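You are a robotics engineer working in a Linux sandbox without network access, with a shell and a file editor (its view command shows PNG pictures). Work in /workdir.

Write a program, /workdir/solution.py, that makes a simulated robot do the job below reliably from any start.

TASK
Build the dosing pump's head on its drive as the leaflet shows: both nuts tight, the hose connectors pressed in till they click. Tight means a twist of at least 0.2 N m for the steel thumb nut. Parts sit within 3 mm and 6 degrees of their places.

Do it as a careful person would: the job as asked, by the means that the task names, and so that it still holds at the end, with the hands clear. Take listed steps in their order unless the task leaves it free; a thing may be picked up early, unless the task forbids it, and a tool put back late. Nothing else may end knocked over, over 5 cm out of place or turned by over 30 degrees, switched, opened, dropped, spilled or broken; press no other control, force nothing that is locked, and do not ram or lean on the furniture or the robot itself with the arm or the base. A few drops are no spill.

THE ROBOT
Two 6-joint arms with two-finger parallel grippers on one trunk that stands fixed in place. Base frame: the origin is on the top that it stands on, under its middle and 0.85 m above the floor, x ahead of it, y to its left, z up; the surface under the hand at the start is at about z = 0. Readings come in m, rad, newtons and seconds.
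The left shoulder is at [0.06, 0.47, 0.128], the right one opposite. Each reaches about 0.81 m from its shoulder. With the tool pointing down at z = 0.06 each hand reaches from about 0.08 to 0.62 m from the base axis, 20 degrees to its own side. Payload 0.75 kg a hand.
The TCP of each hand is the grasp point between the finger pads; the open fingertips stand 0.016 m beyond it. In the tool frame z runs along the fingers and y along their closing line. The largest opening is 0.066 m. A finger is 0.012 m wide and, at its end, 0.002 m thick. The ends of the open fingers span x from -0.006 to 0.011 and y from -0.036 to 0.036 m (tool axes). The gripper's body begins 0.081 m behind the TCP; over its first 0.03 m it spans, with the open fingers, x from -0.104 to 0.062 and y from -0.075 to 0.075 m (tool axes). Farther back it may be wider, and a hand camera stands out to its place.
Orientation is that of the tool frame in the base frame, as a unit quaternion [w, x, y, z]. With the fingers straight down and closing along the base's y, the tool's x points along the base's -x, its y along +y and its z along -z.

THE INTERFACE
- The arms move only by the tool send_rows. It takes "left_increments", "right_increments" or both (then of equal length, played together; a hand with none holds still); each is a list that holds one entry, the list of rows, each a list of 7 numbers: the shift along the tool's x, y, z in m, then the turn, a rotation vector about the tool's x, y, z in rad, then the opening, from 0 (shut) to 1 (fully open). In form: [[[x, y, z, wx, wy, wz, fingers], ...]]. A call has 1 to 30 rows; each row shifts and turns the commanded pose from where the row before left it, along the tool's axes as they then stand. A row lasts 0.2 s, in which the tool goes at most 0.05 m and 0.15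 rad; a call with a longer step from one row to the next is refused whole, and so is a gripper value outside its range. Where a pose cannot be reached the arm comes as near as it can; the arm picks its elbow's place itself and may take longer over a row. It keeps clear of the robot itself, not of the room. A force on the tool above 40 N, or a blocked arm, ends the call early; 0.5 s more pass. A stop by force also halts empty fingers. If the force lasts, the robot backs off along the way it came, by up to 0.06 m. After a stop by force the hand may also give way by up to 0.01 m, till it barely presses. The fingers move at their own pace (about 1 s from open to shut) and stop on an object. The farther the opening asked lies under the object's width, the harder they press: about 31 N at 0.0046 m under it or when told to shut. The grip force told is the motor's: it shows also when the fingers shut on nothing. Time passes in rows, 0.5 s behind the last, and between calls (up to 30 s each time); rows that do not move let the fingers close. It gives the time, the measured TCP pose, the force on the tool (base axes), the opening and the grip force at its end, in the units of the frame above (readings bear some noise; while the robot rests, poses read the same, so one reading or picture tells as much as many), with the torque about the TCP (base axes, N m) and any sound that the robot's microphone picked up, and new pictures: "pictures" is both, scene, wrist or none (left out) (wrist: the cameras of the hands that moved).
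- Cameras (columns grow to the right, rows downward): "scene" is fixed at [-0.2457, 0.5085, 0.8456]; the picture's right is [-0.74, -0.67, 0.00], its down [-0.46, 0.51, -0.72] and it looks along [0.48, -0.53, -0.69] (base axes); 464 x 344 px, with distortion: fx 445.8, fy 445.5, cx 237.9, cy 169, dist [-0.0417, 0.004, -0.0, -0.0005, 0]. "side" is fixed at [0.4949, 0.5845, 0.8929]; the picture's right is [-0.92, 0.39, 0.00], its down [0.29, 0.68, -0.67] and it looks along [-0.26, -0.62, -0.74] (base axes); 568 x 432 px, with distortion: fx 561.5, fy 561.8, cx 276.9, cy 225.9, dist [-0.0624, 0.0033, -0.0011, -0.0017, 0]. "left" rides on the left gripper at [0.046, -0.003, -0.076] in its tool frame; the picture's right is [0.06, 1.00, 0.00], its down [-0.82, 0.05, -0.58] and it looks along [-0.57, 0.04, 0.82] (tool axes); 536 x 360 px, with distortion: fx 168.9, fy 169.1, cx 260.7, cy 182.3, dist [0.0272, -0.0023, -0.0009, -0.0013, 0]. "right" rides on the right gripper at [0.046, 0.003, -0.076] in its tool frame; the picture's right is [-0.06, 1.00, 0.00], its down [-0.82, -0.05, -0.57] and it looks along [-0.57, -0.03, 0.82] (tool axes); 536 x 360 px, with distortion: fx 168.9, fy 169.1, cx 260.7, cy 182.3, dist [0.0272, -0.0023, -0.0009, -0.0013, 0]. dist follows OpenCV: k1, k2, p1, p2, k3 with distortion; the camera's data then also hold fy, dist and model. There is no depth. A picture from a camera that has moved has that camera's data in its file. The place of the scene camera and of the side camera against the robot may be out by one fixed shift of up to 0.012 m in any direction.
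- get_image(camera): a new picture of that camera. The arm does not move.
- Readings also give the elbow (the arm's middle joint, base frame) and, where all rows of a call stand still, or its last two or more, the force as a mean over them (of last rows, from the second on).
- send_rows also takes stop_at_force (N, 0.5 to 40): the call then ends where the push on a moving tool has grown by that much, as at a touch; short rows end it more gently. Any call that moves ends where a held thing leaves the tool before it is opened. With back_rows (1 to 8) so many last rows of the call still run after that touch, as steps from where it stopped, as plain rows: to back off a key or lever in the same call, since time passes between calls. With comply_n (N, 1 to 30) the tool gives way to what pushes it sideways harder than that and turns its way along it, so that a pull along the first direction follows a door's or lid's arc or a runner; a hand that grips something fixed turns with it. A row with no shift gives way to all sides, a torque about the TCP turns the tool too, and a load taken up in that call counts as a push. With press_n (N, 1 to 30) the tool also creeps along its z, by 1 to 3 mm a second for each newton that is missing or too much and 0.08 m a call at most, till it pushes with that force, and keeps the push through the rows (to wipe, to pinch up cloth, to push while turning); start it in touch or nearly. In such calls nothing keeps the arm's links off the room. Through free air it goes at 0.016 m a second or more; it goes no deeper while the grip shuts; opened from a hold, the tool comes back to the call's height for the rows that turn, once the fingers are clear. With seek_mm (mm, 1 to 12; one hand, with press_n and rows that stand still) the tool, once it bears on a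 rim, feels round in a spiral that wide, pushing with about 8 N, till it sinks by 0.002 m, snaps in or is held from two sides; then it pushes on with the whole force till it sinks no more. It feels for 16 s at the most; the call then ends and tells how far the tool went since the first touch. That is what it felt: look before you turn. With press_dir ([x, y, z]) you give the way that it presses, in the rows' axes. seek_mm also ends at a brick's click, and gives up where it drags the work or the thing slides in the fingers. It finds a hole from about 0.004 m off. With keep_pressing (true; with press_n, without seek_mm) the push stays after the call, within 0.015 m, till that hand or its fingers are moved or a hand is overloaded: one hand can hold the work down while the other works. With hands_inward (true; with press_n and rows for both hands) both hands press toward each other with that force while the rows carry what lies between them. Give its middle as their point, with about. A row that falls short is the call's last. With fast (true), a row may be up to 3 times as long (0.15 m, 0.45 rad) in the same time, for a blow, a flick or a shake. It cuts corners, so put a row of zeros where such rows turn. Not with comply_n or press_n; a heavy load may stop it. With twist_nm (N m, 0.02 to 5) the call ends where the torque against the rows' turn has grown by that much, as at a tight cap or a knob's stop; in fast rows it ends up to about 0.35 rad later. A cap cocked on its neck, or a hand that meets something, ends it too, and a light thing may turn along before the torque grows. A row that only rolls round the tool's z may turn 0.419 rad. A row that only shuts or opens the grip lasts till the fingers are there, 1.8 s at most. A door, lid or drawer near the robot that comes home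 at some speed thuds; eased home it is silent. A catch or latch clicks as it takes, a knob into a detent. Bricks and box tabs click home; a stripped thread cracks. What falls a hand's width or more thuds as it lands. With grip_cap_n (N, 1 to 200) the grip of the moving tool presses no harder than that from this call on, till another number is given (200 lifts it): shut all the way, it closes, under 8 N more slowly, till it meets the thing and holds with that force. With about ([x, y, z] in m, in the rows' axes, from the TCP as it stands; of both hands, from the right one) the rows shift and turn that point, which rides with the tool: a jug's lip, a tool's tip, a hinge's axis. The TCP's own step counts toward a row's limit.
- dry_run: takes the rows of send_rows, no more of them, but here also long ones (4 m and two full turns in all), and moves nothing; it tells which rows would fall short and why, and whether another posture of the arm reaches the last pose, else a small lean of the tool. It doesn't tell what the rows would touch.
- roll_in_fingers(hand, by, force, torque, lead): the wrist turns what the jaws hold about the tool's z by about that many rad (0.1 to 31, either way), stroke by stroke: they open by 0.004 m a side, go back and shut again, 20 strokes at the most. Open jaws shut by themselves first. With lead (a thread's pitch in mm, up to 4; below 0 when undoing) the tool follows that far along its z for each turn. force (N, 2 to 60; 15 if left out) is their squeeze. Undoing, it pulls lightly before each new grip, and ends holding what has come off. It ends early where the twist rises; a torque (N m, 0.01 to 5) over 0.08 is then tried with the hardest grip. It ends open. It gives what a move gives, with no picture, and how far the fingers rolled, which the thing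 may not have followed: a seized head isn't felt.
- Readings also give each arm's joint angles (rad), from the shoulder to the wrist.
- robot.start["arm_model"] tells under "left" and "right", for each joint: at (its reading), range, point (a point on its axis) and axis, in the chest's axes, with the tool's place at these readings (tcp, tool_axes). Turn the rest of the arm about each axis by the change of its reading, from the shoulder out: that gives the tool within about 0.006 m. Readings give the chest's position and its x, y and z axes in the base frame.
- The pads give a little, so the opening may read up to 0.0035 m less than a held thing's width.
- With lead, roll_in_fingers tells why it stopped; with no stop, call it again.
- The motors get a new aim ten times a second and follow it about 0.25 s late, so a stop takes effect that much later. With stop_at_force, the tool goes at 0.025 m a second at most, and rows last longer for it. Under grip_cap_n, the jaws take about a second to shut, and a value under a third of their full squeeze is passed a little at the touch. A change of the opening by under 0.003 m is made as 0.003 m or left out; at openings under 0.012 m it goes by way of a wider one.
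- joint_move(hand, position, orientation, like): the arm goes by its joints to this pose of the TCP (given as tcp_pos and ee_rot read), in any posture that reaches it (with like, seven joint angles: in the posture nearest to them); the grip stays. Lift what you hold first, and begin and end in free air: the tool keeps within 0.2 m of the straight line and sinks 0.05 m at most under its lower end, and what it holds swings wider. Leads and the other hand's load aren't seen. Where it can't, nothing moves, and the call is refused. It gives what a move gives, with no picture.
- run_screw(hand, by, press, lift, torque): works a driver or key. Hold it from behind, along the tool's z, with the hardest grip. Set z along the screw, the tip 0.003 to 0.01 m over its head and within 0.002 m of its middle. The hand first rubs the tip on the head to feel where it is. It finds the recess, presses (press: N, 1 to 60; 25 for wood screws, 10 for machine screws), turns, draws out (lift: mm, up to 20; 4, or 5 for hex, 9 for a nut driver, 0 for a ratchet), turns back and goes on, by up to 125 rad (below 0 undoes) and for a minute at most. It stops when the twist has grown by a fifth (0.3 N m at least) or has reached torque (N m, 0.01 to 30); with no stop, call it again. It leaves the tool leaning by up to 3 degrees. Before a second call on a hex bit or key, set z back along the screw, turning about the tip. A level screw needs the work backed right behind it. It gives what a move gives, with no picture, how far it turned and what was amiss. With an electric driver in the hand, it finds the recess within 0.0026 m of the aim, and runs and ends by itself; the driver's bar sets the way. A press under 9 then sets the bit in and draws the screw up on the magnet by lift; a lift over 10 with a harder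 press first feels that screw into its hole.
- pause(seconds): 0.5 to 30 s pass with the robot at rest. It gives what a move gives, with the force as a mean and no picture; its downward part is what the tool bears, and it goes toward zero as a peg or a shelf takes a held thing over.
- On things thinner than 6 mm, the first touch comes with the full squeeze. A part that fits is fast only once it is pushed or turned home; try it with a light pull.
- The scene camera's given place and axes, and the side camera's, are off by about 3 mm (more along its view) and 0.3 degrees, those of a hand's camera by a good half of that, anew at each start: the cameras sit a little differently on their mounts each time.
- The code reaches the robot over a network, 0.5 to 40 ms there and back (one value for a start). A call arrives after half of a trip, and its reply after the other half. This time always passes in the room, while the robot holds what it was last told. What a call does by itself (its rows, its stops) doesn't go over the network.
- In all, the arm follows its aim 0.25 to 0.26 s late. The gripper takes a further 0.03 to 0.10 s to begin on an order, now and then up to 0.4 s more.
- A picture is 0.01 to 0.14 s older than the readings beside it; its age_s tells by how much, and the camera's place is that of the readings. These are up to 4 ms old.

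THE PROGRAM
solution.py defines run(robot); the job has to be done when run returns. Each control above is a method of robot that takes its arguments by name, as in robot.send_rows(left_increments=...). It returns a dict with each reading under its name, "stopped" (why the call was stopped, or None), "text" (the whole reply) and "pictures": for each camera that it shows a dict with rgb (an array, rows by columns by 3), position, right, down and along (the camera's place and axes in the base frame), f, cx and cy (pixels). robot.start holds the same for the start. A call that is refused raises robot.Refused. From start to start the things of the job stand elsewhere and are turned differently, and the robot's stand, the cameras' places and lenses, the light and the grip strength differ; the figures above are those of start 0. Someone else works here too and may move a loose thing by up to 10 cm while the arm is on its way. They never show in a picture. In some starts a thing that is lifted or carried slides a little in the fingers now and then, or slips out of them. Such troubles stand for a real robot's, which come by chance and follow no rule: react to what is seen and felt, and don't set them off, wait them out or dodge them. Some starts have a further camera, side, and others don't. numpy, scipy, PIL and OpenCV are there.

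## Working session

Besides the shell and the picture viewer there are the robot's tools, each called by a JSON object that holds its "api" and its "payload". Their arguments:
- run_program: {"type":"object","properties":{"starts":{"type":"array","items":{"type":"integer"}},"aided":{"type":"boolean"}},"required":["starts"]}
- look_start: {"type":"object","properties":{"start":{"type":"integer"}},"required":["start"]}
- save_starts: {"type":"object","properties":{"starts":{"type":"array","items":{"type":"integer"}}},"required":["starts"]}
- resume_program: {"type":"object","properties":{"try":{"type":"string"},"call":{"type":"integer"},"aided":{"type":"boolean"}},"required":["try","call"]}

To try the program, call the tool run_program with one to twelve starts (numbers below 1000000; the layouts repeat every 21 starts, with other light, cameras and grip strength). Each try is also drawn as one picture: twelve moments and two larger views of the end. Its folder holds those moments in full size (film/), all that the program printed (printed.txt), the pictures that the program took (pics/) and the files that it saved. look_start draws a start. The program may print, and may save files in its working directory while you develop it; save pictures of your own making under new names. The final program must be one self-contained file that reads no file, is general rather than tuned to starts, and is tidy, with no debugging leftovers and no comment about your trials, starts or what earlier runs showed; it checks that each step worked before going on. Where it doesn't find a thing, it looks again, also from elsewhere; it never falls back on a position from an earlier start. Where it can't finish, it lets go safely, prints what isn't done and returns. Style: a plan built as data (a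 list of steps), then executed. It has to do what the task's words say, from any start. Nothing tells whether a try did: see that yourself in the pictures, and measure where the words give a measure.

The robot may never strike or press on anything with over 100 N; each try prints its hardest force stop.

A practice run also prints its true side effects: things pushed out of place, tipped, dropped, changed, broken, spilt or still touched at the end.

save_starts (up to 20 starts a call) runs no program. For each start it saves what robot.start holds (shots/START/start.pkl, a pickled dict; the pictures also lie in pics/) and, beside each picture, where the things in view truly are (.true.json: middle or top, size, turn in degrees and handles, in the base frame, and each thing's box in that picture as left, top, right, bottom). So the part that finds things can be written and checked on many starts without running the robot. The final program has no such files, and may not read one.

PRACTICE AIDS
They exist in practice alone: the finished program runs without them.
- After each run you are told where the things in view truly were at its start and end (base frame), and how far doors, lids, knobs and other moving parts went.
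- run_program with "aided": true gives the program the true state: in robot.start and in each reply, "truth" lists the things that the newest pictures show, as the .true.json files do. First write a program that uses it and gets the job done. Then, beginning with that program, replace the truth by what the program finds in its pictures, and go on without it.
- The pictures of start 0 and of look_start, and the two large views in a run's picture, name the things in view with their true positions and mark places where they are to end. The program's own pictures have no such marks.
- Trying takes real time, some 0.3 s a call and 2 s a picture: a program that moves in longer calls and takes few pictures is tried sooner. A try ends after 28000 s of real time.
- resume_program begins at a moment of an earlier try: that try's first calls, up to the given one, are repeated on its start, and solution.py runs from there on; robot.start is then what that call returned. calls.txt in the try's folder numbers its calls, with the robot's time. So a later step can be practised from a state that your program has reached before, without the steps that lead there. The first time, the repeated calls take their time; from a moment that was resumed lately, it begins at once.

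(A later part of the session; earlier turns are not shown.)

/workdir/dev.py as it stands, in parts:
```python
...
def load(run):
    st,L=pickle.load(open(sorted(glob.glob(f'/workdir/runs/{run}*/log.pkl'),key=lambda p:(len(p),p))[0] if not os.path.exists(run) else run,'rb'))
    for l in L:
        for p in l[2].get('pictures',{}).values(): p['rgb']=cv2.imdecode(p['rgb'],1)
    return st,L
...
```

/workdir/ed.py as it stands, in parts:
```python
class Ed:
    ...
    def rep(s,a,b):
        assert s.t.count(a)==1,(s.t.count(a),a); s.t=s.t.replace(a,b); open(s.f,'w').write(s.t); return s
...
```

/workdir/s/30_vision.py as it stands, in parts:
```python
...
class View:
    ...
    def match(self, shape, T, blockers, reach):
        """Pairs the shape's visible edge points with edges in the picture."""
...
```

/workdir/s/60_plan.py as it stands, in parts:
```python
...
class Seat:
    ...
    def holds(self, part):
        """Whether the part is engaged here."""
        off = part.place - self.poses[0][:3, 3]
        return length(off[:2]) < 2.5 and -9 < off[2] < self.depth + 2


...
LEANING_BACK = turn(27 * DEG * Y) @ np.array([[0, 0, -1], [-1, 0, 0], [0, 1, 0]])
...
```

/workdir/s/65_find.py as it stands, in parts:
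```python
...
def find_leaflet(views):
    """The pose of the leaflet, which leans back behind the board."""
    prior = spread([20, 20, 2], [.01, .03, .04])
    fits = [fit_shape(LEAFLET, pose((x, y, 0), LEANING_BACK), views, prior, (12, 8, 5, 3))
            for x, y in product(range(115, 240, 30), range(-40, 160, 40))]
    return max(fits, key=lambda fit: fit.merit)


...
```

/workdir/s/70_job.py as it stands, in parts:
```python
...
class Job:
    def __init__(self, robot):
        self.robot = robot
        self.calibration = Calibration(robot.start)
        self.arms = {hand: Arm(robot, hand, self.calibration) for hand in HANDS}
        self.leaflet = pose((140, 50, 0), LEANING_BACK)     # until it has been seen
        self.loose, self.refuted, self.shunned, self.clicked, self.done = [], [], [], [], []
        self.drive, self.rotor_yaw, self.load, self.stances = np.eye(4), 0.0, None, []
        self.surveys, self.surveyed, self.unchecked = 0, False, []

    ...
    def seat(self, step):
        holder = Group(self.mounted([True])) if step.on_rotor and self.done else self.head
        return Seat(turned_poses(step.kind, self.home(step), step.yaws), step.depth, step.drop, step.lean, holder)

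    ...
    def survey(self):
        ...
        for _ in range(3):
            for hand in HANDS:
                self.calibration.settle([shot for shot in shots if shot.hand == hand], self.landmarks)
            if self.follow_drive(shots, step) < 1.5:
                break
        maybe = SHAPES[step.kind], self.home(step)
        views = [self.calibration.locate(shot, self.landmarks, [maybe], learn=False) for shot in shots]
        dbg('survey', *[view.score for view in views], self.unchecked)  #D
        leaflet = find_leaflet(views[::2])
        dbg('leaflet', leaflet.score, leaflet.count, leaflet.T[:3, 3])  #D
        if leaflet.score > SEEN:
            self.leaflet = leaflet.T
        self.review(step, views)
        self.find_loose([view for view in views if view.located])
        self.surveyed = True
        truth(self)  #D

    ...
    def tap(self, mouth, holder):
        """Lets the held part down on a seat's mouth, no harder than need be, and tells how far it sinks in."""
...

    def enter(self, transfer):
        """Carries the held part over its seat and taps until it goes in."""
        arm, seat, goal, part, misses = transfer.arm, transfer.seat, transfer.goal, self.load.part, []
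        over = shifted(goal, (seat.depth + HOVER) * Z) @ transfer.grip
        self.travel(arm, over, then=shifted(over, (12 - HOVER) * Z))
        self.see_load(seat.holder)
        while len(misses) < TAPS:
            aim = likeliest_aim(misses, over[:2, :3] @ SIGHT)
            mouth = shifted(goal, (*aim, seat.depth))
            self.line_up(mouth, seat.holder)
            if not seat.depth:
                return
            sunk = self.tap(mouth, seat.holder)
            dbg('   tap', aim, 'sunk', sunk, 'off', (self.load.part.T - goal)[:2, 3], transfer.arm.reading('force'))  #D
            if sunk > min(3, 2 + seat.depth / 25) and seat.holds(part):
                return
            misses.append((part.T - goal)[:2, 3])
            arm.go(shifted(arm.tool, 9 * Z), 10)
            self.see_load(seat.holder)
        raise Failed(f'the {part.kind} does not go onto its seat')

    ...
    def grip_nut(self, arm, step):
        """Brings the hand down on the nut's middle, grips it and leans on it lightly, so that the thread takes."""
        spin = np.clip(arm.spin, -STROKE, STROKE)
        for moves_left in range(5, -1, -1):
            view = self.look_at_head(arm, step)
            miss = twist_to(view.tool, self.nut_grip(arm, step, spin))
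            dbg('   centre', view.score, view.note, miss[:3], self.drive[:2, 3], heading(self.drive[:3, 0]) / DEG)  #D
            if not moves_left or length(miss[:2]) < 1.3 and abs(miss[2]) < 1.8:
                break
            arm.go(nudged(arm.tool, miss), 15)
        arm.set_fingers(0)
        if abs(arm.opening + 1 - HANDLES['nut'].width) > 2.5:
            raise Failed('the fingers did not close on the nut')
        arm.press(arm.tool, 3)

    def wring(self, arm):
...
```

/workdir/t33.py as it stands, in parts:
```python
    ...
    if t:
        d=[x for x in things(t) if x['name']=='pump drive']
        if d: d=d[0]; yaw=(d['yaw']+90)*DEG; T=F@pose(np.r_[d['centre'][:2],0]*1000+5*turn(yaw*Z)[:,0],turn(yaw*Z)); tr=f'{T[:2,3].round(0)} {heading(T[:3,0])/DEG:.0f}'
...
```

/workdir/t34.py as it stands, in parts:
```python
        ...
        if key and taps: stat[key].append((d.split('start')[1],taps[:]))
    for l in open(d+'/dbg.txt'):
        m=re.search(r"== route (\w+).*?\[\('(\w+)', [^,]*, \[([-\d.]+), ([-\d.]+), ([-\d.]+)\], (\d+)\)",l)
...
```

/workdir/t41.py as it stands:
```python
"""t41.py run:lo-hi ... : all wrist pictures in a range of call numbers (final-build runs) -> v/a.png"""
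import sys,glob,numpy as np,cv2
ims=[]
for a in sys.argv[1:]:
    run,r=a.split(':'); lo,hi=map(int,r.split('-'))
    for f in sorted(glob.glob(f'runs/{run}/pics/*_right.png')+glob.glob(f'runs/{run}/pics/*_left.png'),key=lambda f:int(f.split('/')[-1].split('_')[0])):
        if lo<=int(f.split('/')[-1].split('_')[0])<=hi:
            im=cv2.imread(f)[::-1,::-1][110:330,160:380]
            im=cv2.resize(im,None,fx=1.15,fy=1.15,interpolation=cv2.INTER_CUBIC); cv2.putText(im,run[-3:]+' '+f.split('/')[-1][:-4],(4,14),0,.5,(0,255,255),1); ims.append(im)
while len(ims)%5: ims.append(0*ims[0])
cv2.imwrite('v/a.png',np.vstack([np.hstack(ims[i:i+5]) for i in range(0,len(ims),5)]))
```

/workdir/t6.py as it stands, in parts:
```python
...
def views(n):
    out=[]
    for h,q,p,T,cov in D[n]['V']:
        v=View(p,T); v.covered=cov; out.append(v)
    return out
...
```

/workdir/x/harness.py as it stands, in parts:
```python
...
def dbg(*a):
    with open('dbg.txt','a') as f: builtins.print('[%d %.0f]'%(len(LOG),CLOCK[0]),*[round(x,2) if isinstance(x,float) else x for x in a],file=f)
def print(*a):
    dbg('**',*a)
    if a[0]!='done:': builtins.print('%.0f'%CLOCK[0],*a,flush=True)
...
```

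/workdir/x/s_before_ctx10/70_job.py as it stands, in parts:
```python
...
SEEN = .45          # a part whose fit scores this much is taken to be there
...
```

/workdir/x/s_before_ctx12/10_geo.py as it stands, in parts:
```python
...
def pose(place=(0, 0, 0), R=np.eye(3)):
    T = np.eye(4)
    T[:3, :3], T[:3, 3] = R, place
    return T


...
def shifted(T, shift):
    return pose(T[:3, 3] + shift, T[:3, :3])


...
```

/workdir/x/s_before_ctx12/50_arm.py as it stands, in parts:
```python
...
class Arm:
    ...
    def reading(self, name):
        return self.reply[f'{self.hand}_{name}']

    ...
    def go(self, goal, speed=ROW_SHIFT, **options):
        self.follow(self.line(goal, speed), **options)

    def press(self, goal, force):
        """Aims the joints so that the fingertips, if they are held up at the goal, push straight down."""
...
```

```bash
cd /workdir && cat > t42.py <<'E'
"""t42.py RUN : how far the drive truly moved in each phase (aided runs)"""
import glob,pickle,re,sys,numpy as np
np.set_printoptions(precision=1,suppress=True,linewidth=200)
for d in sorted(glob.glob(f'runs/{sys.argv[1]}_start*')):
    st,L=pickle.load(open(d+'/log.pkl','rb'))
    P={}
    for i,l in enumerate(L):
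        t=l[2].get('truth')
        if not t or not l[2].get('pictures'): continue
        t=t['things'] if isinstance(t,dict) else t
        for x in t:
            if x['name']=='pump drive': P[i+1]=np.r_[np.array(x['centre'][:2])*1000,x['yaw']]
    ks=np.array(sorted(P)); at=lambda n:P[ks[min(np.searchsorted(ks,n),len(ks)-1)]]
    marks=[]
    for l in open(d+'/dbg.txt'):
        n=re.match(r'\[(\d+) ',l)
        if not n: continue
        n=int(n[1])
        if 'done:' in l: marks.append((n,l.split('done:')[1].strip()))
        elif ' stroke ' in l: marks.append((n+1,'w' if last_wring else 's')); last_wring=False
        if ' wring ' in l: last_wring=True
        elif 'done:' in l: last_wring=False
    prev=P[ks[0]]; out=[]
    for n,name in marks:
        p=at(n); dd=p-prev; prev=p
        m=np.hypot(*dd[:2])
        if m>1.5 or abs(dd[2])>=1.5: out.append(f'{name.replace(" on its","").replace(" on the","")}:{m:.0f}/{dd[2]:.0f}')
        elif 'tight' in name: out.append('|')
    dd=P[ks[-1]]-P[ks[0]]
    print(d[-3:],f'{np.hypot(*dd[:2]):4.1f} mm {dd[2]:5.1f} deg  ',' '.join(out))
E
python3 t42.py 033; python3 t42.py 031; python3 t34.py 2>&1 | tail -20
```

```text
106  2.2 mm   0.0 deg   | |
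107  1.4 mm   0.0 deg   | |
109  2.2 mm  -1.0 deg   | |
110  1.0 mm  -1.0 deg   | |
112  1.0 mm   0.0 deg   | |
113  5.4 mm  -3.0 deg   s:4/-2 | |
114  1.0 mm   0.0 deg   | |
118  1.0 mm   0.0 deg   | |
120  3.0 mm  -1.0 deg   | |
121  1.4 mm   0.0 deg   | |
122  5.1 mm  -3.0 deg   | |
123  0.0 mm   0.0 deg   | |
t50  1.0 mm   0.0 deg   | |
t54  1.4 mm  -1.0 deg   | |
t57  2.2 mm  -1.0 deg   | |
t59  1.0 mm   0.0 deg   | |
t61 13.0 mm  -1.0 deg   s:2/-1 s:1/-2 w:2/-1 w:13/7 s:4/-3 | w:2/-1 |
t65  2.0 mm  -1.0 deg   w:2/-1 | |
t67  2.2 mm  -1.0 deg   | |
t68  4.1 mm  -3.0 deg   s:3/-2 | |
t72  0.0 mm   0.0 deg   | |
t74  2.2 mm  -1.0 deg   | |
t79  2.2 mm  -1.0 deg   | |
t81  1.0 mm   0.0 deg   | |
```

```bash
cd /workdir && sed -n 1,40p solution.py; grep -n -i "#.*\(start\|run \|trial\|tried\|earlier\|practice\|measured\)" solution.py; grep -n "open(\|pickle\|dbg\|truth" solution.py; grep -h "leaflet" runs/033_*/dbg.txt runs/031_*/dbg.txt | awk '{print $4}' | sort | head -5; grep -n -A22 "^def find_leaflet" solution.py; grep -h "leaflet" runs/033_*/dbg.txt | cut -c1-90
```

```text
"""Builds the dosing pump's head on its drive, as the leaflet shows.

Lengths are in mm and angles in rad. Places are given in the station frame: its origin lies on the
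table under the drive's shaft, x points away from the robot, y to the left and z up.
"""
from contextlib import suppress
from dataclasses import dataclass, replace
from functools import cache, cached_property
from itertools import islice, product

import cv2
import numpy as np
from scipy.ndimage import gaussian_filter1d, maximum_filter

X, Y, Z = np.eye(3)
DEG = np.pi / 180
HANDS = ('right', 'left')


class Failed(Exception):
    """A step did not work out."""


# ---------------------------------------------------------------------------------- geometry

def turn(vector):
    return cv2.Rodrigues(np.array(vector, float))[0]


def turn_vector(R):
    return cv2.Rodrigues(np.ascontiguousarray(R))[0].ravel()


def unit(v):
    return v / np.maximum(np.linalg.norm(v, axis=-1, keepdims=True), 1e-12)


def length(v):
    return float(np.linalg.norm(v))

1553:TAPS = 16           # how often a part is tried on its seat
0.68
0.77
0.78
0.8
0.8
1348:def find_leaflet(views):
1349-    """The pose of the leaflet, which leans back behind the board."""
1350-    prior = spread([20, 20, 2], [.01, .03, .04])
1351-    fits = [fit_shape(LEAFLET, pose((x, y, 0), LEANING_BACK), views, prior, (12, 8, 5, 3))
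1352-            for x, y in product(range(115, 240, 30), range(-40, 160, 40))]
1353-    return max(fits, key=lambda fit: fit.merit)
1354-
1355-
1356-@dataclass(frozen=True)
1357-class Rest:
1358-    """A way in which a kind of part can lie."""
1359-    tilt: float         # of its axis, in degrees
1360-    height: float       # of its origin over what it lies on
1361-    yaws: range         # that look different, in degrees
1362-
1363-    def axes(self, yaw):
1364-        return turn(yaw * DEG * Z) @ turn(self.tilt * DEG * Y)
1365-
1366-
1367-RESTS = {'cassette': [Rest(0, 0, range(0, 360, 5))],
1368-         'cover': [Rest(0, 0, range(0, 180, 6))],
1369-         'rotor': [Rest(0, 4.4, range(0, 90, 15))],
1370-         'disc': [Rest(0, 4.4, range(0, 90, 15))],
[33 32] leaflet 0.81 218 [174.5  42.9   3.2]
[33 34] leaflet 0.92 225 [172.9  72.3   3.7]
[33 35] leaflet 0.68 233 [159.7  48.9   3.6]
[33 34] leaflet 0.88 211 [183.5  18.9   3.5]
[238 238] leaflet 0.83 229 [184.1  19.7   2.7]
[509 449] leaflet 0.88 247 [183.2  19.2   3.8]
[33 33] leaflet 0.86 229 [160.9  60.3   2.6]
[33 34] leaflet 0.89 198 [181.4  51.6   2.3]
[33 34] leaflet 0.8 215 [175.2  38.    1.2]
[33 34] leaflet 0.82 234 [170.6  60.1   3.3]
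[33 34] leaflet 0.86 231 [165.2  59.3   2.2]
[33 34] leaflet 0.86 232 [166.   56.1   3.7]
[70 104] leaflet 0.86 236 [166.7  56.7   2.9]
[33 33] leaflet 0.86 220 [184.1  47.6   3.2]
[33 34] leaflet 0.87 220 [177.2  57.4   2.9]
```

```bash
cd /workdir && for r in runs/033_* runs/031_*; do awk -v r=${r: -3} '/route cassette|route cover/{on=1} /done: cassette|done: cover/{on=0} on&&/ tap |setback|stopped/{print r, $0}' $r/dbg.txt; done | sed -E 's/ +/ /g' | cut -c1-130 | head -80
```

```text
106 [223 240] tap [0. 0.] sunk 4.69 off [0.1 0.7] [10.5, -14.1, 0.6]
106 [252 274] tap [0. 0.] sunk -0.36 off [1.4 1.1] [2.5, 2.3, 10.4]
106 [259 279] tap [0. 0.] sunk 2.46 off [0.7 0. ] [1.1, 1.2, 15.1]
106 [271 287] tap [-0.4 0. ] sunk 4.1 off [-0.1 -0.1] [0.9, 0.6, 3.8]
107 [213 232] tap [0. 0.] sunk -0.06 off [ 0.7 -0.5] [5.7, -7.2, 5.2]
107 [223 239] tap [-0.4 0. ] sunk 8.31 off [-0.7 -0.4] [14.1, -17.9, 0.9]
107 [248 268] tap [0. 0.] sunk 6.25 off [ 0.4 -0.3] [9.3, 12.1, 1.5]
109 [234 230] tap [0. 0.] sunk 4.72 off [ 0.1 -0.3] [11.7, -16.0, 0.9]
109 [266 262] tap [0. 0.] sunk 1.14 off [0.4 1.4] [1.5, 1.0, 9.7]
109 [278 270] tap [0. 0.] sunk 9.97 off [-1.2 0.3] [8.4, 9.6, -0.6]
110 [475 410] !! stopped in row 4 (right hand): the held thing left the tool; the commanded pose is now the measured one
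110 [475 410] ** setback: the right arm was stopped (stopped in row 4 (right hand): the held thing left the tool; the commanded po
110 [537 507] tap [0. 0.] sunk 6.16 off [0.1 0.8] [-8.2, 11.7, -6.3]
110 [589 534] tap [0. 0.] sunk 8.35 off [ 0.1 -0. ] [7.1, -15.8, 1.7]
112 [243 270] tap [0. 0.] sunk -0.26 off [ 1.6 -1.4] [8.8, 10.9, 12.1]
112 [251 276] tap [0. 0.] sunk 7.62 off [-0.9 -0.1] [9.1, 13.5, 0.9]
112 [313 308] tap [0. 0.] sunk 3.92 off [-0.3 0. ] [2.7, 1.3, 3.3]
113 [210 240] tap [0. 0.] sunk 5.22 off [-0.1 0.4] [-3.3, 4.4, -1.9]
113 [240 272] tap [0. 0.] sunk 7.57 off [-0.3 1. ] [7.6, -16.7, 3.0]
114 [202 235] tap [0. 0.] sunk 11.52 off [0.5 1.1] [14.0, -19.5, 0.0]
114 [229 268] tap [0. 0.] sunk 5.79 off [-0.2 -0.5] [2.6, 2.1, 3.0]
118 [243 232] tap [0. 0.] sunk 6.28 off [-0.3 -0.6] [0.6, 1.1, 1.0]
118 [266 264] tap [0. 0.] sunk 7.86 off [-0.2 -0.2] [-3.4, -5.1, -1.3]
120 [277 245] tap [0. 0.] sunk 7.49 off [-0.3 -0.8] [8.2, -11.5, 1.8]
120 [310 277] tap [0. 0.] sunk 9.3 off [0. 0.2] [10.5, 12.8, 0.6]
121 [330 331] tap [0. 0.] sunk -0.83 off [ 1.7 -0.3] [11.0, -11.0, 12.0]
121 [342 339] tap [0. 0.] sunk 6.65 off [-0.9 -0.4] [-7.2, 8.7, -4.8]
121 [365 373] tap [0. 0.] sunk 6.48 off [-0.3 0.1] [0.6, 0.3, 3.1]
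122 [256 255] tap [0. 0.] sunk 10.83 off [0.7 0.2] [11.3, -15.6, -1.0]
122 [287 286] tap [0. 0.] sunk 8.75 off [0. 0.1] [8.5, 10.6, 1.1]
123 [244 261] tap [0. 0.] sunk -0.43 off [ 0.5 -1.3] [-8.7, 13.3, -0.9]
123 [256 269] tap [0. 0.4] sunk 7.28 off [-0.5 -0.1] [14.5, -21.0, 0.2]
123 [287 305] tap [0. 0.] sunk 7.5 off [-0.6 -0.6] [1.7, 2.0, 3.0]
t50 [196 216] tap (0, 0) sunk 3.41 off [-0.1 -0.9] [10.1, -13.2, 0.4]
t50 [220 242] tap (0, 0) sunk 4.99 off [-0.4 0.2] [10.6, -20.6, 3.3]
t54 [209 207] tap (0, 0) sunk 5.97 off [-0.2 0.4] [7.3, -8.3, -2.2]
t54 [250 229] tap (0, 0) sunk 11.44 off [-0.1 -0.2] [7.6, -15.9, 1.3]
t57 [236 220] tap (0, 0) sunk 9.64 off [-0.5 0.8] [13.7, -18.8, -0.4]
t57 [265 249] tap (0, 0) sunk 10.01 off [0.2 0.2] [10.6, 11.6, 1.8]
t59 [198 205] tap (0, 0) sunk 5.6 off [0. 0.1] [8.3, -10.9, 0.6]
t59 [222 231] tap (0, 0) sunk 7.27 off [-0.8 -0.2] [10.5, 13.2, 0.8]
t61 [191 204] tap (0, 0) sunk 9.18 off [0.3 0.7] [12.7, -18.6, 0.4]
t61 [237 237] tap (0, 0) sunk 7.41 off [-0.1 -0. ] [6.2, 12.3, 0.5]
t65 [189 212] tap (0, 0) sunk -0.5 off [ 0.1 -1.3] [3.7, -7.6, -1.8]
t65 [199 218] tap (0, 0) sunk 1.25 off [-0.3 -1. ] [13.1, -15.7, 4.6]
t65 [207 223] tap (0.7, 0) sunk 0.81 off [ 0.4 -1.1] [9.0, -8.1, 10.0]
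t65 [217 229] tap (-0.7, 0) sunk 9.42 off [-0.9 0.2] [11.1, -15.2, 1.3]
t65 [246 259] tap (0, 0) sunk 6.34 off [ 0.4 -1.1] [3.0, 2.1, 2.4]
t67 [247 215] tap (0, 0) sunk 1.46 off [-0.3 -0.2] [9.3, -12.8, 0.7]
t67 [255 220] tap (0, 0) sunk 1.05 off [-0.6 0.2] [6.6, -9.5, 0.4]
t67 [265 226] tap (0.7, 0) sunk -1.87 off [ 1.2 -1.1] [8.4, -12.1, 1.2]
t67 [275 232] tap (-0.7, 0) sunk 8.63 off [-0.5 -0.1] [13.0, -18.6, 0.5]
t67 [312 267] tap (0, 0) sunk 7.05 off [ 0. -0.1] [2.1, 2.3, 3.8]
t68 [313 266] tap (0, 0) sunk 5.06 off [ 0. -0.4] [-0.7, -0.9, 1.9]
t68 [356 290] tap (0, 0) sunk 9.95 off [ 0. -0.1] [-6.9, 13.3, -3.6]
t72 [254 253] tap (0, 0) sunk -1.39 off [2.5 0.4] [13.2, -15.8, 5.9]
t72 [262 258] tap (0, 0) sunk 3.04 off [-1.1 -0.8] [11.8, -14.4, 0.8]
t72 [287 289] tap (0, 0) sunk 8.54 off [-0. -0.2] [-2.6, -4.3, 0.0]
t74 [235 195] !! stops so far: 1, the hardest at 40 N | stopped in row 7 (right hand): the force on the tool passed its limit at 4
t74 [235 195] ** setback: the right arm was stopped (stopped in row 7 (right hand): the force on the tool passed its limit at 40 N
t74 [290 287] tap (0, 0) sunk 3.82 off [-0.7 -1. ] [10.6, -16.4, 1.2]
t74 [311 316] tap (0, 0) sunk 5.27 off [0.4 0.8] [0.0, 0.9, 3.2]
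t79 [270 227] tap (0, 0) sunk 8.01 off [-0.6 -0.4] [12.7, -16.4, 1.1]
t79 [303 264] tap (0, 0) sunk 7.18 off [-0.1 0. ] [1.2, 2.1, 2.8]
t81 [224 223] tap (0, 0) sunk -1.06 off [ 2.1 -1.2] [11.8, -16.9, 4.6]
t81 [230 227] tap (0, 0) sunk 8.57 off [-0.8 -0.4] [13.0, -17.5, 1.3]
t81 [259 260] tap (0, 0) sunk 6.87 off [0.3 0.3] [-1.7, 0.1, 2.9]
```

```bash
cd /workdir && cp -r s x/s_before_ctx13 && python3 - <<'E'
from ed import Ed
e=Ed('70_job.py')
e.rep('''        self.leaflet = pose((140, 50, 0), LEANING_BACK)     # until it has been seen
''','''        self.leaflet = pose((140, 50, 0), LEANING_BACK)     # bars the room behind the drive until it has been seen
''')
e.rep('''        leaflet = find_leaflet(views[::2])
        dbg('leaflet', leaflet.score, leaflet.count, leaflet.T[:3, 3])  #D
        if leaflet.score > SEEN:
            self.leaflet = leaflet.T
''','''        for leaflet in map(find_leaflet, (views[::2], views[1::2])):
            dbg('leaflet', leaflet.score, leaflet.count, leaflet.T[:3, 3])  #D
            if leaflet.score > SEEN:
                self.leaflet = leaflet.T
                break
''')
e.rep('''            if sunk > min(3, 2 + seat.depth / 25) and seat.holds(part):
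                return
            misses.append((part.T - goal)[:2, 3])
            arm.go(shifted(arm.tool, 9 * Z), 10)
''','''            if sunk > min(3, 2 + seat.depth / 25) and seat.holds(part) and self.runs_free(mouth, sunk, seat):
                return
            misses.append((part.T - goal)[:2, 3])
            arm.go(shifted(arm.tool, (9 + max(sunk, 0)) * Z), 10)
''')
e.rep('''    def enter(self, transfer):
''','''    def runs_free(self, mouth, sunk, seat):
        """A part that has merely tipped on a stud's end has sunk a little too; a second tap tells that apart."""
        if seat.depth - seat.drop < 15 or sunk > 7.5:
            return True
        further = self.tap(shifted(mouth, -sunk * Z), seat.holder)
        dbg('   second tap', further, self.load.arm.reading('force'))  #D
        return further > 2.5

    def enter(self, transfer):
''')
e.rep('''        """Brings the hand down on the nut's middle, grips it and leans on it lightly, so that the thread takes."""''',
'''        """Grips the nut by its middle and leans on it, so that the thread takes and the drive stays put."""''')
e.rep('''        arm.press(arm.tool, 3)
''','''        arm.press(arm.tool, 9)
''')
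E
python3 build.py dev SETBACKS=6
grep -n "def let_go" -A10 s/70_job.py
```

```text
2278 lines
487:    def let_go(self, arm, opening):
488-        """Takes the push off what is held, opens the fingers and draws them up."""
489-        self.load = None
490-        if arm.reading('force')[2] > BEARING:
491-            arm.press(arm.tool, 0)
492-        arm.asked_opening = opening
493-        arm.press(arm.tool, 0)
494-        arm.go(shifted(arm.tool, 40 * Z), 15)
495-
496-    # The steps
497-
```

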